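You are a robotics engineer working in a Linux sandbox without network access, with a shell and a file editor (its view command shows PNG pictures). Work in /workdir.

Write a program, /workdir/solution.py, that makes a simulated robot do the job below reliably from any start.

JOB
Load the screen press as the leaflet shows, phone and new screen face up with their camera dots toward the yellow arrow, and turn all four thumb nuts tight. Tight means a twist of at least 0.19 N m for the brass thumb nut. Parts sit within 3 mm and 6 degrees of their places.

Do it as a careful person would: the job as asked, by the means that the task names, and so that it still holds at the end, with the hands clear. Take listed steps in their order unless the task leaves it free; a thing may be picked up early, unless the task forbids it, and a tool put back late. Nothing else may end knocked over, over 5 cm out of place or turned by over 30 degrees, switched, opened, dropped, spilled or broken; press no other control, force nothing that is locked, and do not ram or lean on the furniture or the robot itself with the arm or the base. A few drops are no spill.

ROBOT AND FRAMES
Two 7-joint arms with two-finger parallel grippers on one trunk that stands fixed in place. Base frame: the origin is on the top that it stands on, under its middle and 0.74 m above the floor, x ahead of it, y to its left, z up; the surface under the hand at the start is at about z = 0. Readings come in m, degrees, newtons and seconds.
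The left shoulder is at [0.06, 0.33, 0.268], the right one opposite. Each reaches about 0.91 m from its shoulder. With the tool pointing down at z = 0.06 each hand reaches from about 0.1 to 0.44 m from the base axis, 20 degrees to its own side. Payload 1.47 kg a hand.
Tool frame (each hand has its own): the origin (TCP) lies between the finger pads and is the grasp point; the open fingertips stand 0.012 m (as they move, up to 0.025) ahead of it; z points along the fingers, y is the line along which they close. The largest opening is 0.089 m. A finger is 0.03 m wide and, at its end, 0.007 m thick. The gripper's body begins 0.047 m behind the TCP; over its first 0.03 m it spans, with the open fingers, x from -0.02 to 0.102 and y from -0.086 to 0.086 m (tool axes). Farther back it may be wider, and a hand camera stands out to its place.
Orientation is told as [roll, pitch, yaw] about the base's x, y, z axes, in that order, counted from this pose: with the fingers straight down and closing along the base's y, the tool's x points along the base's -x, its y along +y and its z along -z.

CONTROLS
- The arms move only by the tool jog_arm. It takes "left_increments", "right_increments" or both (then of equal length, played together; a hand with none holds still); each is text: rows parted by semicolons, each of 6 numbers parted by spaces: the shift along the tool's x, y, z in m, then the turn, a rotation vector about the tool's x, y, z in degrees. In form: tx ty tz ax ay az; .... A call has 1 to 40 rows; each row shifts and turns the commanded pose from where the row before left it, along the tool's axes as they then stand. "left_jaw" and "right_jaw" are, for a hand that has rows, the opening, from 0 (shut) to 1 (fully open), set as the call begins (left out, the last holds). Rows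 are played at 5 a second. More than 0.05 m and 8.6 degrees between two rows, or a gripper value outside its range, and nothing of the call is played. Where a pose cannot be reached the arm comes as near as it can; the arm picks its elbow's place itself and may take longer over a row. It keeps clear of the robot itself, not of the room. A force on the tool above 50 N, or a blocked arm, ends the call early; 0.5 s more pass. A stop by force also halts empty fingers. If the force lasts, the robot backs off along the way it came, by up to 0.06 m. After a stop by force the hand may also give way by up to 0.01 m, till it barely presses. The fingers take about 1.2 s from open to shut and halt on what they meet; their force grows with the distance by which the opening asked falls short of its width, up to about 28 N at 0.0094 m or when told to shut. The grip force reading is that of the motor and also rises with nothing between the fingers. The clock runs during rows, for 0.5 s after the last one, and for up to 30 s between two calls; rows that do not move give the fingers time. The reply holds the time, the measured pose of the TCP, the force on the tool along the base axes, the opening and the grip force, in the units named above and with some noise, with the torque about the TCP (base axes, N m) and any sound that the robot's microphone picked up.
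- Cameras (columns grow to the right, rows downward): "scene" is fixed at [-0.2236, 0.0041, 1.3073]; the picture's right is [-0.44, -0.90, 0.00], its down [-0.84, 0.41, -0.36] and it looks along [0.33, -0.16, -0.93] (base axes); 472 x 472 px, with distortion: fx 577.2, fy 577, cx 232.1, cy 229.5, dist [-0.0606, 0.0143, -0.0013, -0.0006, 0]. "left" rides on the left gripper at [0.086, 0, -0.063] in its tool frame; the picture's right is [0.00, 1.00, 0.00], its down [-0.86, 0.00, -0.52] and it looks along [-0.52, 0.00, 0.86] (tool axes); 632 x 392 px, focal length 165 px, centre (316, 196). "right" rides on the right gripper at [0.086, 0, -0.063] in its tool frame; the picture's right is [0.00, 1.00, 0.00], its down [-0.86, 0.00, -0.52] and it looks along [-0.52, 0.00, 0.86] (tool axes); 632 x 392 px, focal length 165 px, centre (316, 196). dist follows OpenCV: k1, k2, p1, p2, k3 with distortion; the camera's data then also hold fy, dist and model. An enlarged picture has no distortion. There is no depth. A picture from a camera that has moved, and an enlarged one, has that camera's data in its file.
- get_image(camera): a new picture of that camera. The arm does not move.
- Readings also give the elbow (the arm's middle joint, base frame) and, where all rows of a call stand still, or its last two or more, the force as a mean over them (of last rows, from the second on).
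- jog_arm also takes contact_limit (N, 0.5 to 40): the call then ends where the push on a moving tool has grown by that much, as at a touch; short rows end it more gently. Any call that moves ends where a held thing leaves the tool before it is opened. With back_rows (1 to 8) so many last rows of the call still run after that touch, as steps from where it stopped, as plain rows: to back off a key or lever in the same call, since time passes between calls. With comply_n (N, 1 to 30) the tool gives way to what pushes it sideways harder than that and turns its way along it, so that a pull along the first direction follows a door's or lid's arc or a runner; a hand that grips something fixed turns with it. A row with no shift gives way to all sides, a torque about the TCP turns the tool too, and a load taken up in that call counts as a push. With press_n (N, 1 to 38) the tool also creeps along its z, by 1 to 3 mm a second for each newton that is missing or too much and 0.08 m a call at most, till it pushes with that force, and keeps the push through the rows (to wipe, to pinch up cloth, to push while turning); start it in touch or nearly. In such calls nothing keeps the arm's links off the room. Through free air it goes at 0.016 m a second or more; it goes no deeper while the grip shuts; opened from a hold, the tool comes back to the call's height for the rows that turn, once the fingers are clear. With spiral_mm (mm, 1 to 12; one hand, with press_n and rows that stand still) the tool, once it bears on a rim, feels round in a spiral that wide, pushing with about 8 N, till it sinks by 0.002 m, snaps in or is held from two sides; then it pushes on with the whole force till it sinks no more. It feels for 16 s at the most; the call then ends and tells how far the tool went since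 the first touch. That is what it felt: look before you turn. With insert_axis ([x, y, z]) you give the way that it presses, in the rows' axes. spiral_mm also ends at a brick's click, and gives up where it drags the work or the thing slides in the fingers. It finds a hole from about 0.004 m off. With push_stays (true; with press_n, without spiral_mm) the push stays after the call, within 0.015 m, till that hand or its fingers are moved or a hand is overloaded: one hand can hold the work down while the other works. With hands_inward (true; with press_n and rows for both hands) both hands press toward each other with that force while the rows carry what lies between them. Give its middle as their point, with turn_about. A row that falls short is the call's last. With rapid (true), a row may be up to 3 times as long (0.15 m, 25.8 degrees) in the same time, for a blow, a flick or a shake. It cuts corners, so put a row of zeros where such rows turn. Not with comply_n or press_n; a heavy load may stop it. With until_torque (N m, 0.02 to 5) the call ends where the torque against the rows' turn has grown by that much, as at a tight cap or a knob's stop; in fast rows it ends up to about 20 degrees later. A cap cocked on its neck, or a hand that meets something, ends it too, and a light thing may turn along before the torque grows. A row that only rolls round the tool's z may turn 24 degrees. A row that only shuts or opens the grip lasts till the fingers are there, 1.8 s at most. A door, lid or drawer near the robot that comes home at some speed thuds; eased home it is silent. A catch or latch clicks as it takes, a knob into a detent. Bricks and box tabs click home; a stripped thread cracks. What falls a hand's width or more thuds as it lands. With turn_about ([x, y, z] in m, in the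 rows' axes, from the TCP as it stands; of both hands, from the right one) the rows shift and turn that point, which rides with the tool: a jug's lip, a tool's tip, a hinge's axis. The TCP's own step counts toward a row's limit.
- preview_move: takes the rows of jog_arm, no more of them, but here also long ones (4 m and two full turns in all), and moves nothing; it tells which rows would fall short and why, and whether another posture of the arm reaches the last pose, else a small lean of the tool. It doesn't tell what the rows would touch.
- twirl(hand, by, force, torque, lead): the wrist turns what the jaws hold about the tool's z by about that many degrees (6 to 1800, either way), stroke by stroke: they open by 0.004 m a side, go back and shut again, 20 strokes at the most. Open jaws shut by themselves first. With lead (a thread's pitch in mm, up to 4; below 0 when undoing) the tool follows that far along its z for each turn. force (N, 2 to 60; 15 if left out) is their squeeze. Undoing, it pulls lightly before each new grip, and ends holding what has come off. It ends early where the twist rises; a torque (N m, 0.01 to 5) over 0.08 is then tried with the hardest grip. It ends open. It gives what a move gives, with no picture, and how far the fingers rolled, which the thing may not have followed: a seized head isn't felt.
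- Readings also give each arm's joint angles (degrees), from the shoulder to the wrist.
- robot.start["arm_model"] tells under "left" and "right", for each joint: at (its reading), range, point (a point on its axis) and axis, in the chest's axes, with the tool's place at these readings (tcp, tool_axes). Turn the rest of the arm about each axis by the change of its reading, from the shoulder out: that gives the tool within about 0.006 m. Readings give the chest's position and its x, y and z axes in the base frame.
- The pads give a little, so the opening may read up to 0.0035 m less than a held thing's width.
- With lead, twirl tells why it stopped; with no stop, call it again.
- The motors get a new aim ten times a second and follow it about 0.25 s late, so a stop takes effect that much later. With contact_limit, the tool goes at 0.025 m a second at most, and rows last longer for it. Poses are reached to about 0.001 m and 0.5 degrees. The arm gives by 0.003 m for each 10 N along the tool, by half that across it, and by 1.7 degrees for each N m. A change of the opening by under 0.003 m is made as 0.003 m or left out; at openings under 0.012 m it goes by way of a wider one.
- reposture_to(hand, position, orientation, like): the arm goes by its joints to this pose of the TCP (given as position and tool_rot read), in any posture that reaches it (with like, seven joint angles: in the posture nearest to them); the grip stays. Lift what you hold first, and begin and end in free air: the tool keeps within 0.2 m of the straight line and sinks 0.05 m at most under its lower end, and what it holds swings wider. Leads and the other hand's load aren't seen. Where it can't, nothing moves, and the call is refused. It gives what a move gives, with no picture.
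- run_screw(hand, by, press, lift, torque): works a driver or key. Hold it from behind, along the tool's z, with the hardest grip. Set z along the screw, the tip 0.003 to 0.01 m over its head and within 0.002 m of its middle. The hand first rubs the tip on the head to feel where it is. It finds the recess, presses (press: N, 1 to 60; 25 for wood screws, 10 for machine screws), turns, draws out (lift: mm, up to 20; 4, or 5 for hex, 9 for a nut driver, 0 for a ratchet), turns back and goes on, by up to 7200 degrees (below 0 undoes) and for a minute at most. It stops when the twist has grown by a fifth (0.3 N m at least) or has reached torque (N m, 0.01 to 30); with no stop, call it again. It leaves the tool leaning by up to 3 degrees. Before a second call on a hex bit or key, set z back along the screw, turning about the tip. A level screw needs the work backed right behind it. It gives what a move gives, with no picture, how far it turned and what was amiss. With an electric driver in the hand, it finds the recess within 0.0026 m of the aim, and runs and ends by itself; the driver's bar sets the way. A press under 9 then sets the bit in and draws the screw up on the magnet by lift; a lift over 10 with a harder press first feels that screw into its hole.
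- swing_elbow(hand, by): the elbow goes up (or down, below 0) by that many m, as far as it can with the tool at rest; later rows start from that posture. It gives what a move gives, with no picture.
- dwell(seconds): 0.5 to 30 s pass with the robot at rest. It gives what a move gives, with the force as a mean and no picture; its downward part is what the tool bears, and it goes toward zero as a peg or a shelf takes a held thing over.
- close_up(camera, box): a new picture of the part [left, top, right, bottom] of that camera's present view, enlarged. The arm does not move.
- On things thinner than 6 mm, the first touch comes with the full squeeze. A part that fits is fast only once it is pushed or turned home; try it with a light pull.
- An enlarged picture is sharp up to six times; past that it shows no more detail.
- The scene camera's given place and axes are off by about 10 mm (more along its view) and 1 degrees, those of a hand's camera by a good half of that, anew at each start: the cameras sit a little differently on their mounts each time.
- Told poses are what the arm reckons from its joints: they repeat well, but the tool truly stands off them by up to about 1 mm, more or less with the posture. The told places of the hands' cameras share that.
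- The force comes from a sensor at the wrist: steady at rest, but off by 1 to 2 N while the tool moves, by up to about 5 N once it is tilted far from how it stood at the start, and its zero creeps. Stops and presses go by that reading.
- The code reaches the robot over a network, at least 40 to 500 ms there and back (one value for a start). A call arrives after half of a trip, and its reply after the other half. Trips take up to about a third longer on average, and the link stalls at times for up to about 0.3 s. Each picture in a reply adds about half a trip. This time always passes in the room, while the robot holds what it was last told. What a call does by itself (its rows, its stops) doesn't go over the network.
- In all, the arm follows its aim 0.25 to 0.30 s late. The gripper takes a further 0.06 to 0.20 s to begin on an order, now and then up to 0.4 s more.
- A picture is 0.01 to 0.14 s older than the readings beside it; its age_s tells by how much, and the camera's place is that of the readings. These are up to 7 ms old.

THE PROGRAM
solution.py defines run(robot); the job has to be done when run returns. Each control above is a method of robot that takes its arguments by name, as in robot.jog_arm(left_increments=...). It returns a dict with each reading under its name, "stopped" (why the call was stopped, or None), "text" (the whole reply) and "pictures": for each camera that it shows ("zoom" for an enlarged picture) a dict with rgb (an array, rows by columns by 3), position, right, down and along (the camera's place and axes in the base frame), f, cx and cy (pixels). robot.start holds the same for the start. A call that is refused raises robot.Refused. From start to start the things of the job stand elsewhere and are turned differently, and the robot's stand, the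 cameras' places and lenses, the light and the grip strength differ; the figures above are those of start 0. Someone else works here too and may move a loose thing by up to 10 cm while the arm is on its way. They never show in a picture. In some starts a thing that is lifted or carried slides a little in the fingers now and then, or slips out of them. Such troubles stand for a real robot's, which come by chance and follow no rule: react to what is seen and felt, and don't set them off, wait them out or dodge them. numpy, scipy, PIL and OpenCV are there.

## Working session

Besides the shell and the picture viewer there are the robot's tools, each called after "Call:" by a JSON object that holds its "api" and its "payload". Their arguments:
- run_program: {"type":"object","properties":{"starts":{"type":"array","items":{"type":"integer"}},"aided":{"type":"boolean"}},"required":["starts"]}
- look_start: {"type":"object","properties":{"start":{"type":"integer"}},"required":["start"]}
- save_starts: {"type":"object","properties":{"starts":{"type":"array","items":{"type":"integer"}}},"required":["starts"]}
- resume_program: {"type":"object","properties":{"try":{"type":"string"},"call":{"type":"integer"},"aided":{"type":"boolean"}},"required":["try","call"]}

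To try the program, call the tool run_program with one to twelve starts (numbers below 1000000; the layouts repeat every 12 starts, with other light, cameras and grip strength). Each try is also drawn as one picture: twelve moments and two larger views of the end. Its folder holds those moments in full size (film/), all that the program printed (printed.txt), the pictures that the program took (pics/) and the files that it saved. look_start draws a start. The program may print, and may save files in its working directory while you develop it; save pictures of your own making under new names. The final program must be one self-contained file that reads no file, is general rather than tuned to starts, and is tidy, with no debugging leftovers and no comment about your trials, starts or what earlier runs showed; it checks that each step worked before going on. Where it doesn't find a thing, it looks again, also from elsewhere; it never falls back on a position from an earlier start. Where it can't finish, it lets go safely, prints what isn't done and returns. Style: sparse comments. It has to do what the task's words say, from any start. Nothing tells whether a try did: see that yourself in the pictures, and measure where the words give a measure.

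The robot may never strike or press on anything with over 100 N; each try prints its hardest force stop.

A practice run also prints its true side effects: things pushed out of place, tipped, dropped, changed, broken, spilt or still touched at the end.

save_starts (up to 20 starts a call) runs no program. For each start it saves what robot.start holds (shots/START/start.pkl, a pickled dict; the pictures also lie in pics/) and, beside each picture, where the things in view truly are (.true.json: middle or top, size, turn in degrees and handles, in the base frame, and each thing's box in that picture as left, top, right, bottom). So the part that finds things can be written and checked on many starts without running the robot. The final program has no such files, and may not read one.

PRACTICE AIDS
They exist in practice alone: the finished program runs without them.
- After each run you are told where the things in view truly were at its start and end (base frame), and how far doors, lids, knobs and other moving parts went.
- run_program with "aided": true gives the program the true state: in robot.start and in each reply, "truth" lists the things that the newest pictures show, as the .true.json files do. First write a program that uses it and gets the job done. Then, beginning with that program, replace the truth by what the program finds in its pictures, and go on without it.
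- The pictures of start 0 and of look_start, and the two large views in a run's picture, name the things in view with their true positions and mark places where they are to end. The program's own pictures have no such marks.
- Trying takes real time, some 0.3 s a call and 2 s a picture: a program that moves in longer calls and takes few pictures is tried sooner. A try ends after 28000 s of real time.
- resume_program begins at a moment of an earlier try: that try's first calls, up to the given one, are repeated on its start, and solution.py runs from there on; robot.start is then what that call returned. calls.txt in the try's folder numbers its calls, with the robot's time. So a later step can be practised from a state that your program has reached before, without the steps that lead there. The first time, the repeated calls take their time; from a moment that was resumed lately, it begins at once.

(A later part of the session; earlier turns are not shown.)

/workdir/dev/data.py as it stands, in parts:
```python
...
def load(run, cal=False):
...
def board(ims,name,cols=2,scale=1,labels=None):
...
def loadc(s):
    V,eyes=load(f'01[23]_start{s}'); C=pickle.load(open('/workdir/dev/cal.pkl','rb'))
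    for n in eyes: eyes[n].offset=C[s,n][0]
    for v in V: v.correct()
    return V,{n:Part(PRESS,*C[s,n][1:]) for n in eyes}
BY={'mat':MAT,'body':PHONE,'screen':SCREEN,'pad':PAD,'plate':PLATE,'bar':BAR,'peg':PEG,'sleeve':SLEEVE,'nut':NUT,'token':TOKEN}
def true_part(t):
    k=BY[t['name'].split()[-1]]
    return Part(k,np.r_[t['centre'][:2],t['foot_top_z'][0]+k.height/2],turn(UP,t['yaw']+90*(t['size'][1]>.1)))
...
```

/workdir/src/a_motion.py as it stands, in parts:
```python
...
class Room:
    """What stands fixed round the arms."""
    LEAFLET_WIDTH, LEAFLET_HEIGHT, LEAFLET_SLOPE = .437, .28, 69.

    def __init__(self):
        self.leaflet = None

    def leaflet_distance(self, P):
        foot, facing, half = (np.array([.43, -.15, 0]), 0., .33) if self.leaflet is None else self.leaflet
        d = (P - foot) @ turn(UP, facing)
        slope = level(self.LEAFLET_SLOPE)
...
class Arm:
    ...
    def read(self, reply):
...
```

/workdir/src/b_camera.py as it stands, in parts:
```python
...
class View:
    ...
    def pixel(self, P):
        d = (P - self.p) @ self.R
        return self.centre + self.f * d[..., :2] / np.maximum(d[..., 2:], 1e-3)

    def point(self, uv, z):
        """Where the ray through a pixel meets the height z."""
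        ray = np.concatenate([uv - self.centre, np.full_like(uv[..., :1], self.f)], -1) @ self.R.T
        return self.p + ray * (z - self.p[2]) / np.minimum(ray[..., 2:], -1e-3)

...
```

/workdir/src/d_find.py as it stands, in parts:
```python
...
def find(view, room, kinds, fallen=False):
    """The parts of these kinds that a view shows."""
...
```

```bash
cd /workdir; cat src/d_find.py src/dev.py dev/data.py dev/fake.py
```

```text
# ---------------------------------------------------------------- finding things

class Plan:
    """A picture laid flat at the height z, in which the outlines of flat shapes are sought."""

    def __init__(self, view, z, cell, reach=.33):
        x, y = (np.arange(c - reach, c + reach, cell) for c in view.p[:2])
        self.P = np.dstack([*np.meshgrid(x, y, indexing='ij'), np.full((len(x), len(y)), z)])
        self.cell, self.seen = cell, view.sees(self.P)
        tones = cv2.GaussianBlur(view.sample(view.pixel(self.P)), (0, 0), .6)
        self.slopes = [g * self.seen[..., None] * 3 for g in np.gradient(tones, axis=(0, 1))]

    def edge(self, outward, signed):
        """How clear an edge across this direction is; a signed one has to be lighter inside."""
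        (x, y), (a, b) = self.slopes, outward[:2].astype(np.float32)
        if signed:
            return np.clip((-(x[..., 0] * a + y[..., 0] * b) - .5 * np.abs(x[..., 0] * b - y[..., 0] * a)) / .4, -1, 1)
        along, across = (np.sqrt(np.einsum('ijk,ijk->ij', g, g)) for g in (x * a + y * b, x * b - y * a))
        return np.clip((along - across) / .2, 0, 1)

    def score(self, sides, signed):
        """For each place, the mean clearness along sides given as (points, outward direction)."""
        total = np.zeros(self.seen.shape, np.float32)
        for points, outward in sides:
            edge = self.edge(outward, signed)
            for i, j in np.rint(points[:, :2] / self.cell).astype(int):
                total += np.roll(edge, (-i, -j), (0, 1))
        return total / sum(len(points) for points, _ in sides)

    def peaks(self, score, least, apart):
        tops = (score >= cv2.dilate(score, np.ones((int(apart / self.cell) * 2 + 1,) * 2))) & (score > least) & self.seen
        return sorted(zip(*np.nonzero(tops)), key=lambda k: -score[k])

    def rectangles(self, length, width, signed, step, least):
        """Middle and heading of each likely rectangle."""
        scores = []
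        for angle in range(0, 180, step):
            along, across = level(angle), level(angle + 90)
            spread = np.linspace(-.38, .38, 9)[:, None]
            sides = [(s * width / 2 * across + spread * length * along, s * across) for s in (-1, 1)]
            sides += [(s * length / 2 * along + spread[::2] * width * across, s * along) for s in (-1, 1)]
            scores.append(self.score(sides if signed else [(np.r_[a[0], b[0]], a[1]) for a, b in (sides[:2], sides[2:])], signed))
        return [(self.P[k], step * np.argmax([score[k] for score in scores]))
                for k in self.peaks(np.max(scores, 0), least, width / 8)[:24]]

    def washers(self, outer, inner):
        ways = circle(1, count=12)
        sides = [(np.array([outer * way, -inner * way]), way) for way in ways]
        return [self.P[k] for k in self.peaks(self.score(sides, True), .4, outer)[:12]]


def lying(kind, p, angle):
    return Part(kind, np.r_[p[:2], kind.width / 2], turn(UP, angle) @ turn([0, 1, 0], 90))


def standing(kind, p, angle=0):
    return Part(kind, np.r_[p[:2], kind.rest + kind.height / 2], turn(UP, angle))


def face(view, part):
    """Tones from all over a part."""
    kind = part.kind
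    P = part.at(np.concatenate([kind.hull[::3] * share for share in (.3, .55, .8)]))
    return view.sample(view.pixel(P[view.sees(P)])) if view.sees(P).any() else np.zeros((1, 3))


def shows_mark(view, part):
    x, y, hue = part.kind.marks[0]
    P = part.at(np.r_[circle(.002), circle(.004)] + [x, y, part.kind.height / 2])
    return has_hue(view.sample(view.pixel(P)), hue, .25).mean() > .35


def looks_right(view, part):
    """Whether the colours inside a part's outline are those of its kind."""
    kind, tones = part.kind, face(view, part)
    if kind.hue is not None:
        return has_hue(tones, kind.hue, .55 if kind is NUT else .45).mean() > .5
    if (np.linalg.norm(tones[:, 1:], axis=1) < .27).mean() < .7:
        return False
    if kind is PLATE:
        return not any(shows_mark(view, Part(other, part.p, part.R @ turn(UP, a))) for other in (PHONE, SCREEN) for a in (0, 180))
    return kind is SLEEVE or shows_mark(view, part)


def guesses(view, kinds, fallen):
    """Rough poses of parts; with `fallen`, also of round ones on their sides."""
    for kind in kinds:
        if kind.hue is not None:
            for p, length, width, angle in blobs(view, kind.hue, kind.rest + kind.height / 2):
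                if .5 * kind.length < length < 1.4 * kind.length + 1.5 * kind.height and width > .35 * kind.width:
                    yield standing(kind, p, angle)
                    if fallen and kind in (PEG, NUT):
                        p = view.point(view.pixel(p), kind.width / 2)
                        yield from (lying(kind, p, angle + a) for a in ((0, 180) if kind is PEG else (90,)))
    if SLEEVE in kinds:
        yield from (standing(SLEEVE, p) for p in Plan(view, SLEEVE.height, .0012).washers(.007, .0035))
        if fallen:
            yield from (lying(SLEEVE, *at) for at in Plan(view, .007, .0015).rectangles(.026, .014, True, 15, .5))
    sheets = [kind for kind in kinds if kind in (PHONE, SCREEN, PLATE)]
    if sheets:
        for p, angle in Plan(view, .018, .002).rectangles(.124, .058, False, 3, .5):
            yield from (standing(kind, p, angle + a) for kind in sheets for a in ((0, 180) if kind.marks else (0,)))


def find(view, room, kinds, fallen=False):
    """The parts of these kinds that a view shows."""
    found = []
    for guess in guesses(view, kinds, fallen):
        if room.shows(view.p, guess.p) and (guess.kind.hue is not None or looks_right(view, guess)):
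            part = fit(guess, [view], .004, (.006, .006, .002, 0, 0, .2))
            if part.match > .5 and looks_right(view, part):
                found.append(part)
    return found


def find_leaflet(views):
    """The middle of the leaflet's foot, and the heading that faces it; or None."""
    half, found = Room.LEAFLET_WIDTH / 2, []
    rise = Room.LEAFLET_HEIGHT / 2 / math.sin(math.radians(Room.LEAFLET_SLOPE))
    card = Kind('leaflet', 1, slab(2 * rise, 2 * half, .001, 0))
    card.tint = np.array([1., 0, 0])
    for view in views:
        plan = Plan(view, 0, .003, .55)
        for angle in range(-16, 17, 2):
            ahead, side = level(angle), level(angle + 90)
            score = plan.score([(np.linspace(-half, half, 60)[:, None] * side, -ahead)], True)
            R = turn(UP, angle) @ turn([0, 1, 0], -Room.LEAFLET_SLOPE)
            found += [(score[k], Part(card, plan.P[k] + rise * R[:, 0], R)) for k in plan.peaks(score, .55, .03)[:1]]
    found = [fit(part, views, .015, (.02, .02, 0, 0, 0, .05)) for _, part in sorted(found, key=lambda f: -f[0])[:4]]
    best = max(found, key=lambda part: part.match, default=None)
    log('leaflet', best and (best.at([-rise, 0, 0]), heading(best.R[:, 0]), best.match))  #DEV
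    find_leaflet.best = best  #DEV
    if best and best.match > .3:
        return best.at([-rise, 0, 0]), heading(best.R[:, 0]), half


import pickle, time, types
np.set_printoptions(precision=4, suppress=True, linewidth=200)
def log(*a): print(*a, flush=True)
KEPT = []
TAG = ['']
def keep(view):
    KEPT.append(dict(n=len(KEPT), tag=TAG[0], arm=view.eye.arm.name, rgb=cv2.imencode('.png', view.rgb)[1].tobytes(), f=view.f, centre=view.centre, told=view.told, tool=view.tool, offset=view.eye.offset.copy(), truth=getattr(view.eye, 'truth', None), q=view.eye.arm.q))
def dump():
    pickle.dump(KEPT, open('views.pkl', 'wb'))
exec(open('/workdir/dev/fake.py').read())
from PIL import Image
def keep(v): pass
def load(run, cal=False):
    d=glob.glob(f'/workdir/runs/{run}')[0] if glob.glob(f'/workdir/runs/{run}') else glob.glob(f'/workdir/runs/*_start{run}')[-1]
    K=pickle.load(open(d+'/views.pkl','rb'))
    eyes={n:types.SimpleNamespace(offset=np.zeros(6),gains=np.ones(3,np.float32),arm=types.SimpleNamespace(name=n)) for n in ('left','right')}
    V=[]
    for k in K:
        e=eyes[k['arm']]; e.arm.p,e.arm.R,e.arm.opening=k['tool']
        if cal: e.offset=K[[i for i,j in enumerate(K) if j['arm']==k['arm']][-1]]['offset']
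        p,R=k['told']
        v=View(dict(rgb=cv2.imdecode(np.frombuffer(k['rgb'],np.uint8),1),f=k['f'],cx=k['centre'][0]+.5,cy=k['centre'][1]+.5,position=p,right=R[:,0],down=R[:,1],along=R[:,2]),e)
        v.tag,v.truth,v.n,v.arm,v.q=k['tag'],k['truth'],k['n'],k['arm'],k['q']; V.append(v)
    for n in eyes:
        S=[v for v in V if v.arm==n and v.tag=="survey"]
        if S: balance(eyes[n],S[:4])
    return V,eyes
def board(ims,name,cols=2,scale=1,labels=None):
    ims=[np.ascontiguousarray(np.clip(i,0,255).astype(np.uint8)) for i in ims]
    ims=[cv2.cvtColor(i,cv2.COLOR_GRAY2RGB) if i.ndim==2 else i for i in ims]
    if scale!=1: ims=[cv2.resize(i,None,fx=scale,fy=scale,interpolation=cv2.INTER_AREA if scale<1 else cv2.INTER_CUBIC) for i in ims]
    h=max(i.shape[0] for i in ims); w=max(i.shape[1] for i in ims)
    W=np.zeros((h*((len(ims)+cols-1)//cols),w*cols,3),np.uint8)
    for k,i in enumerate(ims):
        if labels: cv2.putText(i,str(labels[k]),(3,12),0,.4,(255,255,0),1)
        W[h*(k//cols):h*(k//cols)+i.shape[0],w*(k%cols):w*(k%cols)+i.shape[1]]=i
    Image.fromarray(W).save('/workdir/v/'+name+'.png')
def overlay(v,part,margin=.006,size=200,cols=((0,255,0),)):
    parts=part if isinstance(part,list) else [part]
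    uv=v.pixel(parts[0].at(parts[0].kind.hull)); c=(uv.min(0)+uv.max(0))/2; r=np.ptp(uv,axis=0).max()/2+margin/v.grain(parts[0].p); k=size/2/r
    M=np.array([[k,0,size/2-k*c[0]],[0,k,size/2-k*c[1]]]); im=cv2.warpAffine(v.rgb,M,(size,size),flags=cv2.INTER_CUBIC)
    im=(255*(im/255.)**.7).astype(np.uint8)
    for part,col in zip(parts,cols):
        for P,t in part.edges():
            pts,_=outline(v,part.at(P),48)
            for q in v.pixel(pts)@M[:,:2].T+M[:,2]: cv2.circle(im,tuple((q*16).astype(int)),10,col,-1,cv2.LINE_AA,4)
    return im
def loadc(s):
    V,eyes=load(f'01[23]_start{s}'); C=pickle.load(open('/workdir/dev/cal.pkl','rb'))
    for n in eyes: eyes[n].offset=C[s,n][0]
    for v in V: v.correct()
    return V,{n:Part(PRESS,*C[s,n][1:]) for n in eyes}
BY={'mat':MAT,'body':PHONE,'screen':SCREEN,'pad':PAD,'plate':PLATE,'bar':BAR,'peg':PEG,'sleeve':SLEEVE,'nut':NUT,'token':TOKEN}
def true_part(t):
    k=BY[t['name'].split()[-1]]
    return Part(k,np.r_[t['centre'][:2],t['foot_top_z'][0]+k.height/2],turn(UP,t['yaw']+90*(t['size'][1]>.1)))
def ortho(v,part,z,hx,hy,cell):
    X,Y=np.meshgrid(np.arange(-hx,hx,cell),np.arange(hy,-hy,-cell)); uv=v.pixel(part.at(np.dstack([X,Y,0*X+z]))).astype(np.float32)
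    return cv2.remap(v.rgb,uv,None,cv2.INTER_CUBIC)
def visits(V):
    for a,b in zip(V,V[1:]):
        if a.tag.startswith('hover') and b.tag.startswith('near'):
            T=[t for t in a.truth if t['name']==a.tag[6:]]
            t=min(T,key=lambda t:np.linalg.norm(t['centre']-a.tool[0]),default=None)
            if t and np.linalg.norm((t['centre']-a.tool[0])[:2])<.004: yield a,b,true_part(t)
import pickle,time,sys,json,glob
for f in sorted(glob.glob('/workdir/src/[a-z]_*.py'))+['/workdir/src/dev.py']: exec(compile(open(f).read(),f,'exec'))
class Fake:
    class Refused(Exception): pass
    verbose=False
    def __init__(s,i): s.start=pickle.load(open(f'/workdir/shots/{i}/start.pkl','rb')); s.st=dict(s.start); s.n=0
    def reposture_to(s,hand,position,orientation,like):
        s.n+=1
        if s.verbose: print('   ',hand,np.round(position,3),np.round(orientation),np.round(like))
        s.st.update({hand+'_position':position,hand+'_tool_rot':orientation,hand+'_joint angles':like}); return dict(s.st)
def setq(A,q):
    p,R,_=forward(A.name,np.array(q,float))
    A.read(A.robot.reposture_to(A.name,p[0].tolist(),Rotation.from_matrix(R[0]*[-1,1,-1]).as_euler('xyz',degrees=True),list(q)))
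def arms(i=0):
    rb=Fake(i); room=Room(); L,R=Arm(rb,'left',room),Arm(rb,'right',room); L.other,R.other=R,L
    return rb,room,L,R
```

```bash
cd /workdir; cat dev/t18.py dev/collect.py dev/t15.py; ls shots; ls runs; ls v | tail -40
```

```text
exec(open('dev/data.py').read())
ims=[];LF={}
for s in range(12,24):
    V,P=loadc(s); S=[v for v in V if v.tag=='start']; t=time.time()
    LF[s]=find_leaflet(S); f=find_leaflet.best
    im=S[0].rgb.copy()
    if f:
        pts,_=outline(S[0],f.at(f.kind.hull),100)
        for q in S[0].pixel(pts): cv2.circle(im,tuple(q.astype(int)),2,(255,0,0),-1)
    ims.append(im)
print(time.time()-t)
pickle.dump(LF,open('dev/leaf.pkl','wb'))
board(ims,'a',3,.66)


def run(robot):
    room = Room()
    L, R = Arm(robot, 'left', room), Arm(robot, 'right', room)
    L.other, R.other = R, L
    for A in (L, R):
        A.eye = Eye(A); TAG[0] = 'start'; A.eye.truth = robot.start['truth']; View(robot.start['pictures'][A.name], A.eye)
    things = []
    def note(A):
        for t in A.eye.truth:
            if not any(np.linalg.norm(np.subtract(t['centre'], u['centre'])) < .002 for u in things): things.append(t)
    def attempt(f, *a):
        t = a[0].reply['t'] if a and hasattr(a[0], 'reply') else 0
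        try: f(*a); return True
        except Trouble as e: log('trouble', e)
    def survey(A, spots, wrists):
        for x, y in spots:
            TAG[0] = 'survey'
            if attempt(A.fly, [x, y, .2], tool_axes(0), wrists): A.eye.look(); note(A)
    def calibrate(A, swivel):
        C = np.array([.235, -.172, .016])
        q = min(A.postures(C + .105 * UP, tool_axes(0), (swivel,)), key=lambda q: abs(q[0]) + abs(q[2]))
        for j7, z in ((-160, .105), (-80, .105), (0, .105), (80, .105), (160, .105), (90, .17), (-90, .17)):
            Q = forward(A.name, np.r_[q[:6], j7])[1][0]
            TAG[0] = 'press'
            if attempt(A.fly, C + z * UP, Q, (swivel,)): A.eye.look(C, 1.8 if z < .15 else 2.3)
    def visit(A):
        for t in sorted(things, key=lambda t: t['centre'][1]):
            c = np.array(t['centre'])
            if (c[1] > -.13) != (A is L) or c[1] > .3 or c[2] > .03 or c[2] < 0: continue
            sides = [t['yaw'] + 90, t['yaw'] - 90] if t['size'][1] > .1 else [t['yaw'], t['yaw'] + 180] if t['size'][0] > .1 else list(np.random.permutation(24) * 15.)
            fam = PLAIN_WRISTS if A is L else FOLDED_WRISTS[:5]
            for wr, side in [(w, s) for w in (fam, PLAIN_WRISTS + FOLDED_WRISTS) for s in sides]:
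                Q = tool_axes(side); lo = np.r_[c[:2], t['foot_top_z'][1] + .035]; hi = np.r_[c[:2], HOVER]
                w = min(t['size'][:2]) + .014; ok = [q for q in A.postures(hi, Q, wr, w) if any(np.abs(k - q).max() < 40 for k in A.postures(lo, Q, [A.swivel(q)], w))]
                if ok: break
            else:
                log('no visit', t['name'], c); continue
            t0 = A.reply['t']
            if A.opening > w + .003: A.grip(w)
            if not attempt(A.travel, ok): continue
            e = np.linalg.norm(A.p - hi); t1 = A.reply['t']
            A.grip(min(t['size'][:2]) + .014)
            TAG[0] = 'hover ' + t['name']; A.eye.look(c, 1.8 if max(t['size']) > .1 else 2.5)
            if attempt(A.go, lo, Q):
                TAG[0] = 'near ' + t['name']; A.eye.look(c, 1.3 if max(t['size']) > .1 else 4)
            attempt(A.go, hi, Q)
            if e > .002: log(A.name, t['name'], c, 'dt %.1f err %.4f' % (t1 - t0, e), A.q)
    try:
        R.park()
        survey(L, [(.28, -.08), (.28, .14), (.13, .12)], PLAIN_WRISTS + FOLDED_WRISTS)
        calibrate(L, 0)
        L.park()
        survey(R, [(.36, -.54), (.19, -.52), (.28, -.27), (.13, -.16)], FOLDED_WRISTS[:5])
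        calibrate(R, -150)
        visit(R); R.park(); visit(L); L.park()
    finally:
        pickle.dump(things, open('things.pkl', 'wb')); dump()
exec(open('dev/data.py').read())
C={};res=[]
for s in range(12,24):
    V,eyes=load(f'01[23]_start{s}')
    for n in eyes:
        P=calibrate(eyes[n],[v for v in V if v.tag=='press' and v.arm==n]); C[s,n]=(eyes[n].offset,P.p,P.R); res+=calibrate.res
pickle.dump(C,open('dev/cal.pkl','wb'))
for h in HOLES:
    r=np.array([b for a,b in res if (a==h).all()])*1e3; print(h,r.mean(0),r.std(0))
0
1
10
11
2
3
4
5
6
7
8
9
002_start1
003_start0
004_start0
005_start0
006_start0
007_start0
008_start0
009_start0
010_start0
011_start1
012_start12
012_start13
012_start14
012_start15
012_start16
012_start17
013_start18
013_start19
013_start20
013_start21
013_start22
013_start23
014_start18
a.png
b.png
hands0.png
hands1.png
hands2.png
leaf.png
scenes0.png
scenes1.png
```

Call:
{"api": "look_start", "payload": {"start": 6}}

```text
t: 0.0
left_position: [0.3861, -0.0656, 0.3039]
left_tool_rot: [-0.2, 0.1, 0.0]
left_force: [0.0, 0.0, 0.0]
left_wrist_torque: [0.0, 0.0, 0.0]
left_opening: 0.0888
left_grasp_force: 0.1
left_joint angles: [45.3, 6.5, 5.5, 96.7, -0.4, 76.7, -129.1]
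left_elbow: [0.1161, 0.2658, 0.5528]
right_position: [0.4127, -0.4299, 0.2846]
right_tool_rot: [0.0, 0.0, 0.0]
right_force: [0.0, 0.0, 0.0]
right_wrist_torque: [0.0, 0.0, 0.0]
right_opening: 0.0888
right_grasp_force: 0.1
right_joint angles: [-61.9, -28.6, 37.9, 128.4, 17.7, 75.6, 147.8]
right_elbow: [0.0401, -0.2231, 0.5451]
chest position: [0.0, 0.0002, 0.268]
chest axes: [[1.0, 0.0, 0.0], [0.0, 1.0, 0.0], [0.0, 0.0, 1.0]]
pictures: runs/015_start6/pics/000_scene.png, runs/015_start6/pics/000_right.png, runs/015_start6/pics/000_left.png
```

View /workdir/runs/015_start6/pics/000_scene.png

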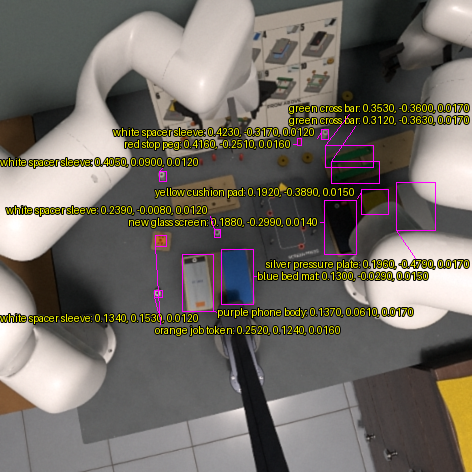

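View /workdir/shots/6/pics/000_left.png

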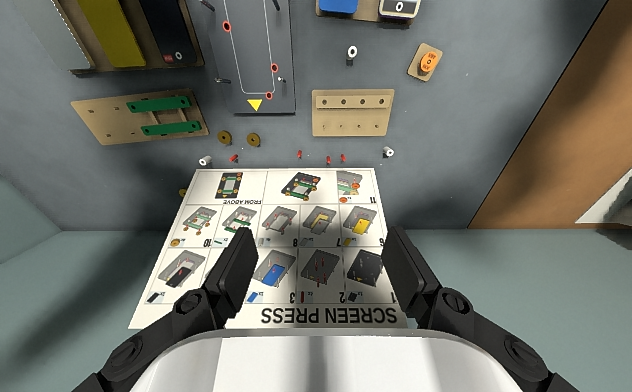

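```bash
cd /workdir; cat > dev/t19.py <<'E'
exec(open('dev/data.py').read())
ims=[]
for s in (12,13,18,20):
    V,P=loadc(s); S=[v for v in V if v.tag=='start']
    for v in S: ims.append(v.rgb.copy())
    for t in S[0].truth:
        if 'leaf' in t['name'] or 'sheet' in t['name']: print(t)
board(ims,'a',2,1)
E
timeout 100 python dev/t19.py; python - <<'E'
import json
for t in json.load(open('/workdir/shots/6/pics/000_left.true.json')): print(t)
E
```

```text
time_s
things
```

View /workdir/v/a.png

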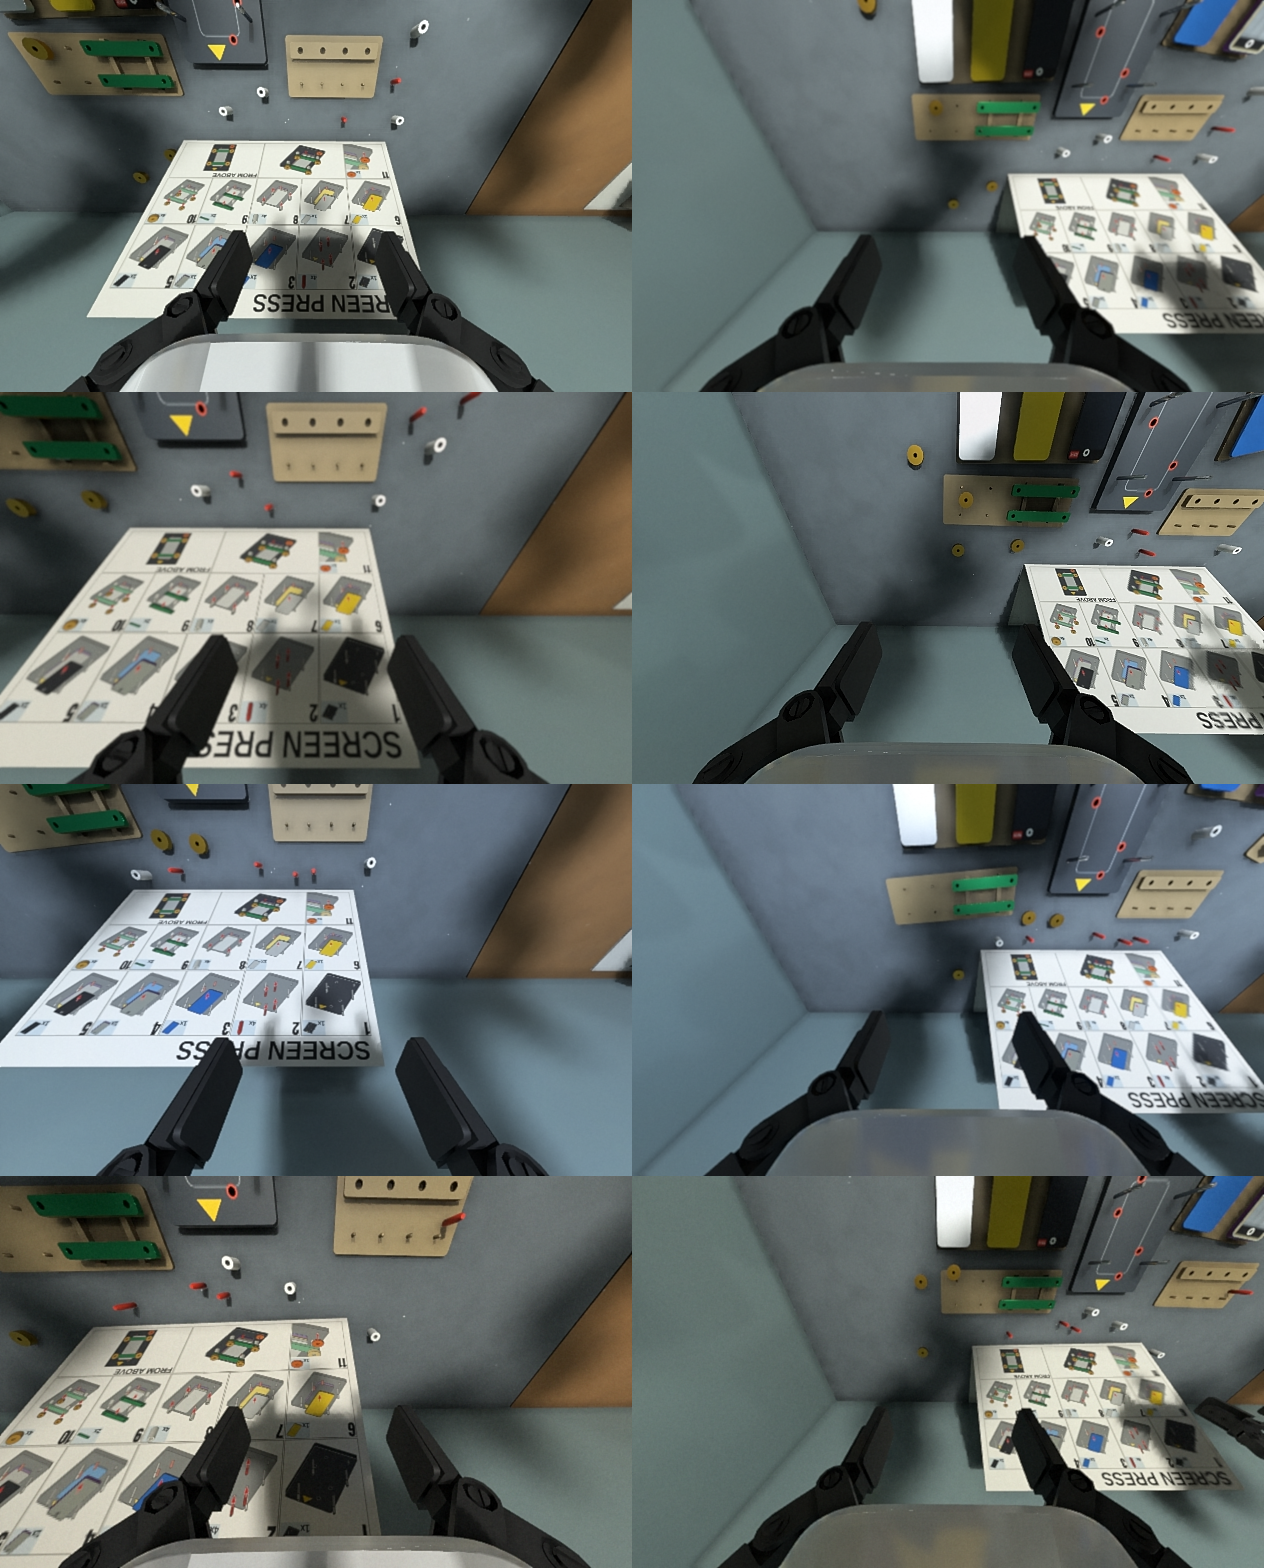

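```bash
cd /workdir; cat > dev/t19.py <<'E'
exec(open('dev/data.py').read())
def tri(S,uvs):
    f=lambda P: np.concatenate([v.pixel(P)-uv for v,uv in zip(S,uvs)])
    r=least_squares(f,np.array([.5,-.2,.1]),x_scale=.01); return r.x,r.fun.round(1)
V,P=loadc(12); S=[v for v in V if v.tag=='start']
print(tri(S,[(183,141),(375,173)]),tri(S,[(386,142),(552,174)]),tri(S,[(87,318),(456,334)]))
for uv in (183,141),(386,142): print(S[0].point(np.array(uv,float),0))
V,P=loadc(18); S=[v for v in V if v.tag=='start']
print(tri(S,[(131,105),(348,166)]),tri(S,[(353,105),(570,166)]))
for uv in (131,105),(353,105): print(S[0].point(np.array(uv,float),0))
y=S[0].point(np.array((353,105.)),0)[1]
for z in np.arange(.1,.3,.02): print(z,S[0].point(np.array((382,282.)),z),y)
V,P=loadc(20); S=[v for v in V if v.tag=='start']
print(tri(S,[(92,149),(340,169)]),tri(S,[(348,142),(513,167)]))
for z in np.arange(.1,.3,.02): print(z,S[1].point(np.array((353,315.)),z),S[1].point(np.array((606,315.)),z))
E
timeout 100 python dev/t19.py
```

```text
(array([ 0.4533, -0.3025,  0.0041]), array([ 0.1, -0.3, -0.1,  0.4])) (array([0.4548, 0.1224, 0.0065]), array([ 0.1, -0.5, -0.1,  0.5])) (array([ 0.5663, -0.257 ,  0.2801]), array([ 0. , -0.6, -0. ,  0.8]))
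[ 0.4548 -0.3061  0.    ]
[0.4572 0.1251 0.    ]
(array([ 0.4459, -0.3546,  0.0072]), array([-0.1,  0.2,  0.1, -0.2])) (array([0.435 , 0.057 , 0.0751]), array([ 2.2, -6.2, -2.9,  7.9]))
[ 0.4459 -0.3613  0.    ]
[0.4464 0.0696 0.    ]
0.1 [0.8685 0.1785 0.1   ] 0.06962062989507646
0.12000000000000001 [0.8356 0.1648 0.12  ] 0.06962062989507646
0.14 [0.8026 0.1511 0.14  ] 0.06962062989507646
0.16000000000000003 [0.7697 0.1374 0.16  ] 0.06962062989507646
0.18000000000000002 [0.7368 0.1237 0.18  ] 0.06962062989507646
0.2 [0.7039 0.11   0.2   ] 0.06962062989507646
0.22000000000000003 [0.671  0.0963 0.22  ] 0.06962062989507646
0.24000000000000002 [0.6381 0.0826 0.24  ] 0.06962062989507646
0.26 [0.6051 0.0689 0.26  ] 0.06962062989507646
0.28 [0.5722 0.0552 0.28  ] 0.06962062989507646
(array([ 0.4524, -0.4291,  0.0028]), array([-0. ,  0.1,  0. , -0.2])) (array([ 0.4416, -0.0074,  0.0114]), array([-0.1,  0.8,  0.2, -1.3]))
0.1 [ 1.0052 -0.3508  0.1   ] [1.    0.596 0.1  ]
0.12000000000000001 [ 0.9567 -0.3602  0.12  ] [0.952  0.5226 0.12  ]
0.14 [ 0.9083 -0.3695  0.14  ] [0.9039 0.4492 0.14  ]
0.16000000000000003 [ 0.8599 -0.3789  0.16  ] [0.8558 0.3758 0.16  ]
0.18000000000000002 [ 0.8115 -0.3883  0.18  ] [0.8078 0.3025 0.18  ]
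0.2 [ 0.7631 -0.3976  0.2   ] [0.7597 0.2291 0.2   ]
0.22000000000000003 [ 0.7147 -0.407   0.22  ] [0.7116 0.1557 0.22  ]
0.24000000000000002 [ 0.6662 -0.4164  0.24  ] [0.6635 0.0823 0.24  ]
0.26 [ 0.6178 -0.4257  0.26  ] [0.6155 0.0089 0.26  ]
0.28 [ 0.5694 -0.4351  0.28  ] [ 0.5674 -0.0644  0.28  ]
```

```bash
cd /workdir; sed -i 's/= .437, .28, 69\./= .43, .262, 58./' src/a_motion.py; timeout 200 python dev/t18.py
```

```text
leaflet (array([ 0.4515, -0.0898, -0.    ]), -0.42608918204002566, np.float64(0.5534393964132649))
leaflet (array([ 0.4456, -0.1257,  0.    ]), -0.5277086253088996, np.float64(0.4787826783621698))
leaflet (array([ 0.4529, -0.1094,  0.    ]), 0.7192896968097119, np.float64(0.4341435767599985))
leaflet (array([ 0.4516, -0.1542,  0.    ]), -0.45341903652472604, np.float64(0.6210813064636767))
leaflet (array([ 0.4417, -0.188 ,  0.    ]), 0.23717119145861676, np.float64(0.5050993203249323))
leaflet (array([ 0.4455, -0.1352,  0.    ]), 0.5252404308614687, np.float64(0.4191506697538911))
leaflet (array([ 0.445 , -0.1405,  0.    ]), -0.6359798699216611, np.float64(0.41573010139131633))
leaflet (array([ 0.4537, -0.1437,  0.    ]), -0.6663151668588131, np.float64(0.46819660355682235))
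leaflet (array([ 0.4484, -0.22  ,  0.    ]), 1.4390869792657266, np.float64(0.49301033263482474))
leaflet (array([ 0.4382, -0.1466,  0.    ]), -1.2860171629808246, np.float64(0.4924087876977705))
leaflet (array([ 0.4453, -0.1434,  0.    ]), -0.07434148863491717, np.float64(0.6088649223544738))
leaflet (array([ 0.4364, -0.1055,  0.    ]), -0.882312469824233, np.float64(0.3535683737657633))
0.3635597229003906
```

View /workdir/v/a.png

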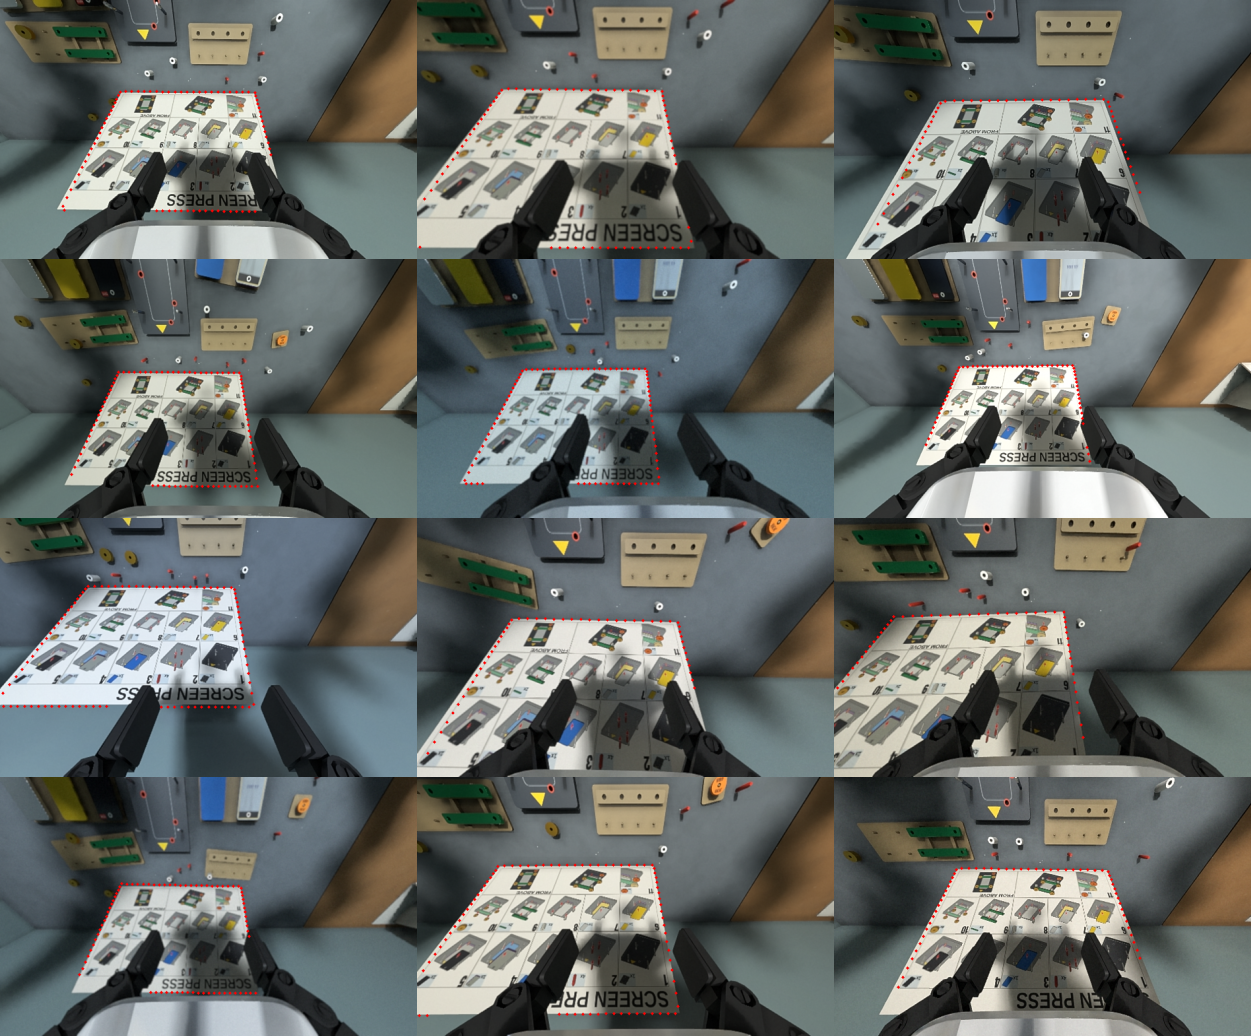

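```bash
cd /workdir; sed -i 's/best.match > .3:/best.match > .25:/' src/d_find.py; cat > dev/t20.py <<'E'
exec(open('dev/data.py').read())
LF=pickle.load(open('dev/leaf.pkl','rb'))
for s in map(int,sys.argv[1:]):
    V,P=loadc(s); room=Room(); room.leaflet=LF[s]
    T=[true_part(t) for t in pickle.load(open(glob.glob(f'runs/01[23]_start{s}')[0]+'/things.pkl','rb')) if t['name'].split()[-1] in BY]
    seen=[[] for t in T]; t0=time.time()
    for v in V:
        if v.tag!='survey': continue
        for f in find(v,room,KINDS):
            d=[np.linalg.norm((t.p-f.p)[:2]) if t.kind is f.kind else 9 for t in T]; k=np.argmin(d)
            if d[k]<.008: seen[k].append((round(d[k]*1e3,1),round(f.match,2)))
            else: print('  FALSE',s,v.n,f.kind.name,f.p.round(3),round(f.match,2))
    print(s,len(T),'time',round(time.time()-t0,1))
    for t,x in zip(T,seen):
        if len(x)<1 or max(m for e,m in x)<.7 or max(e for e,m in x)>4: print('  ',t.kind.name,t.p.round(3),[(float(a),float(b)) for a,b in x])
E
timeout 500 python dev/t20.py 12 13 14 15
```

```text
  FALSE 12 2 cross bar [ 0.351 -0.313  0.016] 0.58
  FALSE 12 2 pressure plate [0.19  0.039 0.018] 0.71
  FALSE 12 2 pressure plate [ 0.192 -0.282  0.016] 0.73
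  FALSE 12 2 pressure plate [ 0.232 -0.172  0.015] 0.9
  FALSE 12 2 pressure plate [ 0.211 -0.225  0.016] 0.59
  FALSE 12 2 pressure plate [ 0.231 -0.282  0.015] 0.64
  FALSE 12 3 white sleeve [ 0.26  -0.129  0.012] 0.71
  FALSE 12 3 white sleeve [ 0.299 -0.145  0.011] 0.71
  FALSE 12 3 white sleeve [ 0.17  -0.178  0.012] 0.57
  FALSE 12 3 pressure plate [ 0.265 -0.026  0.018] 0.51
  FALSE 12 3 pressure plate [0.153 0.044 0.017] 0.89
  FALSE 12 3 pressure plate [ 0.273 -0.119  0.017] 0.52
  FALSE 12 3 pressure plate [ 0.2   -0.131  0.015] 0.54
  FALSE 12 4 pressure plate [0.152 0.043 0.018] 0.73
  FALSE 12 11 cushion pad [ 0.218 -0.381  0.016] 0.69
  FALSE 12 11 thumb nut [ 0.308 -0.468  0.008] 0.78
  FALSE 12 11 thumb nut [ 0.485 -0.334  0.003] 0.73
  FALSE 12 11 white sleeve [ 0.215 -0.218  0.012] 0.58
  FALSE 12 11 pressure plate [ 0.238 -0.294  0.019] 0.55
  FALSE 12 11 pressure plate [ 0.227 -0.469  0.02 ] 0.77
  FALSE 12 12 thumb nut [ 0.313 -0.469  0.006] 0.69
  FALSE 12 12 pressure plate [ 0.217 -0.469  0.02 ] 0.71
  FALSE 12 12 pressure plate [ 0.226 -0.469  0.021] 0.72
  FALSE 12 12 pressure plate [ 0.191 -0.295  0.016] 0.68
  FALSE 12 12 pressure plate [ 0.183 -0.47   0.02 ] 0.54
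  FALSE 12 12 pressure plate [ 0.182 -0.47   0.02 ] 0.54
  FALSE 12 12 pressure plate [ 0.227 -0.293  0.015] 0.71
  FALSE 12 13 thumb nut [ 0.31  -0.478  0.004] 0.8
  FALSE 12 13 new screen [ 0.215 -0.286  0.017] 0.85
  FALSE 12 13 pressure plate [ 0.235 -0.173  0.015] 0.87
  FALSE 12 13 pressure plate [ 0.233 -0.466  0.02 ] 0.7
  FALSE 12 13 pressure plate [ 0.192 -0.289  0.012] 0.61
  FALSE 12 13 pressure plate [ 0.233 -0.286  0.018] 0.65
  FALSE 12 14 red peg [ 0.166 -0.192  0.015] 0.58
  FALSE 12 14 red peg [ 0.205 -0.206  0.017] 0.56
  FALSE 12 14 pressure plate [ 0.231 -0.173  0.016] 0.66
  FALSE 12 14 pressure plate [ 0.191 -0.288  0.012] 0.7
  FALSE 12 14 pressure plate [ 0.212 -0.229  0.015] 0.54
  FALSE 12 14 pressure plate [0.153 0.04  0.019] 0.7
  FALSE 12 14 pressure plate [ 0.224 -0.287  0.012] 0.65
  FALSE 12 14 pressure plate [ 0.214 -0.171  0.017] 0.63
12 17 time 6.0
   new screen [ 0.204 -0.288  0.014] [(3.6, 0.9), (1.2, 0.8), (4.9, 0.9)]
   cushion pad [ 0.207 -0.378  0.015] [(3.8, 0.86), (4.1, 0.81), (2.9, 0.81), (3.9, 0.87)]
   pressure plate [ 0.209 -0.468  0.017] [(3.7, 0.8), (3.8, 0.8), (3.8, 0.8), (3.9, 0.8), (1.4, 0.93), (5.5, 0.89)]
   cross bar [ 0.311 -0.332  0.017] [(6.8, 0.72), (0.9, 0.85), (6.1, 0.75), (0.8, 0.8)]
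   thumb nut [ 0.171 -0.568  0.006] [(2.5, 0.84), (6.4, 0.67)]
  FALSE 13 2 pressure plate [ 0.232 -0.172  0.016] 0.92
  FALSE 13 2 pressure plate [0.171 0.05  0.019] 0.81
  FALSE 13 2 pressure plate [ 0.179 -0.288  0.014] 0.6
  FALSE 13 2 pressure plate [ 0.208 -0.228  0.017] 0.5
  FALSE 13 2 pressure plate [ 0.22  -0.287  0.016] 0.51
  FALSE 13 2 pressure plate [ 0.217 -0.172  0.017] 0.63
  FALSE 13 2 pressure plate [ 0.267 -0.172  0.017] 0.61
  FALSE 13 2 phone [0.145 0.044 0.018] 0.83
  FALSE 13 3 white sleeve [ 0.261 -0.13   0.011] 0.7
  FALSE 13 3 white sleeve [ 0.172 -0.178  0.012] 0.64
  FALSE 13 3 pressure plate [0.179 0.054 0.018] 0.72
  FALSE 13 3 phone [0.145 0.046 0.018] 0.79
  FALSE 13 4 pressure plate [0.144 0.046 0.018] 0.71
  FALSE 13 11 thumb nut [ 0.246 -0.571  0.004] 0.79
  FALSE 13 11 thumb nut [ 0.401 -0.365  0.005] 0.81
  FALSE 13 11 thumb nut [ 0.411 -0.494  0.008] 0.91
  FALSE 13 11 white sleeve [ 0.217 -0.214  0.012] 0.56
  FALSE 13 11 pressure plate [ 0.231 -0.292  0.019] 0.59
  FALSE 13 11 pressure plate [ 0.212 -0.47   0.018] 0.73
  FALSE 13 11 phone [ 0.213 -0.295  0.016] 0.56
  FALSE 13 11 pressure plate [ 0.249 -0.292  0.019] 0.52
  FALSE 13 12 thumb nut [ 0.248 -0.573  0.006] 0.78
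  FALSE 13 12 thumb nut [ 0.315 -0.483  0.005] 0.84
  FALSE 13 12 white sleeve [ 0.097 -0.383  0.01 ] 0.54
  FALSE 13 12 new screen [ 0.199 -0.3    0.021] 0.59
  FALSE 13 12 pressure plate [ 0.18  -0.297  0.016] 0.69
  FALSE 13 12 pressure plate [ 0.213 -0.471  0.018] 0.68
  FALSE 13 12 pressure plate [ 0.18  -0.472  0.018] 0.65
  FALSE 13 13 thumb nut [ 0.244 -0.576  0.004] 0.7
  FALSE 13 13 thumb nut [ 0.309 -0.49   0.004] 0.8
  FALSE 13 13 thumb nut [ 0.399 -0.368  0.004] 0.75
  FALSE 13 13 thumb nut [ 0.409 -0.496  0.007] 0.63
  FALSE 13 13 white sleeve [ 0.171 -0.19   0.01 ] 0.56
  FALSE 13 13 white sleeve [ 0.153 -0.097  0.013] 0.52
  FALSE 13 13 pressure plate [ 0.207 -0.468  0.018] 0.69
  FALSE 13 14 pressure plate [0.146 0.045 0.018] 0.74
  FALSE 13 14 pressure plate [ 0.232 -0.171  0.014] 0.88
  FALSE 13 14 phone [ 0.224 -0.29   0.013] 0.51
  FALSE 13 14 pressure plate [ 0.213 -0.228  0.021] 0.52
13 16 time 4.7
   phone [0.16  0.05  0.017] [(5.8, 0.91), (2.6, 0.98), (2.7, 0.98), (5.0, 0.92), (1.1, 0.98), (1.1, 0.98), (1.3, 0.98), (1.3, 0.98)]
   new screen [ 0.191 -0.292  0.014] [(2.5, 0.73), (4.5, 0.57), (2.6, 0.9)]
   cushion pad [ 0.192 -0.382  0.015] [(4.4, 0.68), (2.6, 0.87), (3.6, 0.89), (3.2, 0.86)]
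   cross bar [ 0.34  -0.343  0.017] [(2.4, 0.91), (7.0, 0.6), (1.3, 0.88)]
  FALSE 14 2 cross bar [ 0.354 -0.309  0.017] 0.68
  FALSE 14 2 white sleeve [ 0.128 -0.319  0.011] 0.63
  FALSE 14 2 pressure plate [0.175 0.047 0.017] 0.75
  FALSE 14 2 pressure plate [0.208 0.047 0.017] 0.69
  FALSE 14 2 pressure plate [ 0.236 -0.169  0.018] 0.87
  FALSE 14 3 white sleeve [ 0.262 -0.13   0.012] 0.72
  FALSE 14 3 white sleeve [ 0.173 -0.18   0.012] 0.59
  FALSE 14 3 white sleeve [ 0.302 -0.145  0.012] 0.68
  FALSE 14 3 white sleeve [ 0.212 -0.194  0.012] 0.58
  FALSE 14 3 pressure plate [0.208 0.047 0.017] 0.74
  FALSE 14 3 pressure plate [0.176 0.047 0.017] 0.78
  FALSE 14 3 pressure plate [0.233 0.048 0.018] 0.59
  FALSE 14 3 pressure plate [ 0.267 -0.118  0.018] 0.52
  FALSE 14 3 pressure plate [ 0.276 -0.118  0.018] 0.52
  FALSE 14 4 pressure plate [0.176 0.048 0.016] 0.73
  FALSE 14 4 pressure plate [0.223 0.048 0.017] 0.63
  FALSE 14 4 phone [0.235 0.049 0.017] 0.54
  FALSE 14 11 white sleeve [ 0.214 -0.218  0.012] 0.57
  FALSE 14 11 phone [ 0.215 -0.323  0.015] 0.61
  FALSE 14 11 phone [ 0.272 -0.298  0.012] 0.55
  FALSE 14 11 pressure plate [ 0.28  -0.232  0.015] 0.73
  FALSE 14 11 pressure plate [ 0.227 -0.499  0.018] 0.7
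  FALSE 14 11 pressure plate [ 0.242 -0.232  0.014] 0.62
  FALSE 14 12 cross bar [ 0.352 -0.336  0.014] 0.6
  FALSE 14 12 thumb nut [ 0.125 -0.577  0.004] 0.82
  FALSE 14 12 white sleeve [ 0.169 -0.202  0.012] 0.59
  FALSE 14 12 white sleeve [ 0.123 -0.339  0.01 ] 0.53
  FALSE 14 12 white sleeve [ 0.097 -0.384  0.011] 0.55
  FALSE 14 12 pressure plate [ 0.183 -0.321  0.015] 0.66
  FALSE 14 12 pressure plate [ 0.216 -0.497  0.018] 0.6
  FALSE 14 12 pressure plate [ 0.226 -0.322  0.016] 0.57
  FALSE 14 12 pressure plate [ 0.181 -0.497  0.019] 0.62
  FALSE 14 13 thumb nut [ 0.125 -0.579  0.004] 0.78
  FALSE 14 13 white sleeve [ 0.171 -0.192  0.01 ] 0.56
  FALSE 14 13 white sleeve [ 0.105 -0.281  0.013] 0.53
  FALSE 14 13 pressure plate [ 0.185 -0.316  0.015] 0.71
  FALSE 14 13 pressure plate [ 0.211 -0.496  0.018] 0.69
  FALSE 14 13 pressure plate [ 0.232 -0.317  0.014] 0.63
  FALSE 14 14 red peg [ 0.257 -0.135  0.016] 0.51
  FALSE 14 14 phone [0.192 0.056 0.011] 0.78
  FALSE 14 14 phone [0.192 0.056 0.011] 0.78
  FALSE 14 14 new screen [ 0.204 -0.314  0.016] 0.78
  FALSE 14 14 pressure plate [ 0.188 -0.313  0.015] 0.66
  FALSE 14 14 pressure plate [ 0.231 -0.17   0.016] 0.75
  FALSE 14 14 pressure plate [ 0.224 -0.314  0.014] 0.6
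14 19 time 4.5
   phone [0.192 0.048 0.017] [(5.1, 0.84), (7.2, 0.67), (1.8, 0.98), (4.9, 0.82), (0.4, 0.94), (5.3, 0.8), (1.0, 0.96), (1.0, 0.96), (1.0, 0.96)]
   new screen [ 0.196 -0.318  0.014] [(1.7, 0.87), (4.9, 0.77), (0.9, 0.87)]
   cushion pad [ 0.194 -0.408  0.015] [(2.7, 0.8), (2.2, 0.78), (4.5, 0.86), (3.6, 0.75)]
   thumb nut [-0.013 -0.218  0.006] [(5.5, 0.83), (2.4, 0.68)]
   thumb nut [ 0.323 -0.437  0.012] [(4.0, 0.8), (4.9, 0.82)]
  FALSE 15 2 cross bar [ 0.294 -0.323  0.014] 0.54
  FALSE 15 2 white sleeve [ 0.128 -0.317  0.011] 0.59
  FALSE 15 2 pressure plate [ 0.236 -0.17   0.015] 0.76
  FALSE 15 2 pressure plate [0.179 0.043 0.016] 0.79
  FALSE 15 2 pressure plate [ 0.215 -0.281  0.015] 0.5
  FALSE 15 2 pressure plate [ 0.169 -0.281  0.015] 0.57
  FALSE 15 2 pressure plate [ 0.267 -0.171  0.017] 0.62
  FALSE 15 2 pressure plate [ 0.217 -0.172  0.017] 0.61
  FALSE 15 3 white sleeve [ 0.262 -0.129  0.011] 0.72
  FALSE 15 3 white sleeve [ 0.174 -0.178  0.012] 0.6
  FALSE 15 3 white sleeve [0.127 0.321 0.01 ] 0.61
  FALSE 15 3 pressure plate [0.149 0.049 0.018] 0.86
  FALSE 15 3 pressure plate [ 0.275 -0.117  0.017] 0.51
  FALSE 15 4 white sleeve [0.096 0.272 0.014] 0.51
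  FALSE 15 4 pressure plate [0.148 0.049 0.018] 0.72
  FALSE 15 11 thumb nut [ 0.293 -0.563  0.005] 0.71
  FALSE 15 11 thumb nut [ 0.486 -0.499  0.006] 0.61
  FALSE 15 11 white sleeve [ 0.213 -0.215  0.012] 0.56
  FALSE 15 11 pressure plate [ 0.201 -0.465  0.019] 0.61
  FALSE 15 11 pressure plate [ 0.232 -0.466  0.019] 0.58
  FALSE 15 12 thumb nut [ 0.071 -0.514  0.004] 0.71
  FALSE 15 12 thumb nut [ 0.296 -0.565  0.005] 0.95
  FALSE 15 12 white sleeve [ 0.095 -0.384  0.01 ] 0.52
  FALSE 15 12 new screen [ 0.188 -0.293  0.017] 0.52
  FALSE 15 12 pressure plate [ 0.219 -0.467  0.02 ] 0.51
  FALSE 15 12 pressure plate [ 0.172 -0.29   0.016] 0.59
  FALSE 15 13 thumb nut [ 0.293 -0.567  0.007] 0.55
  FALSE 15 13 thumb nut [ 0.351 -0.454  0.003] 0.65
  FALSE 15 13 pressure plate [ 0.231 -0.176  0.016] 0.9
  FALSE 15 13 pressure plate [ 0.197 -0.463  0.019] 0.78
  FALSE 15 13 pressure plate [ 0.172 -0.286  0.013] 0.64
  FALSE 15 13 pressure plate [ 0.214 -0.283  0.019] 0.6
  FALSE 15 14 red peg [ 0.166 -0.192  0.015] 0.59
  FALSE 15 14 pressure plate [ 0.232 -0.172  0.016] 0.93
  FALSE 15 14 pressure plate [ 0.213 -0.172  0.016] 0.63
15 16 time 5.6
   phone [0.164 0.046 0.017] [(6.0, 0.92), (3.8, 0.95), (3.7, 0.95), (1.4, 0.98), (1.5, 0.98), (4.5, 0.8), (0.1, 0.97), (5.6, 0.75), (3.1, 0.97)]
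```

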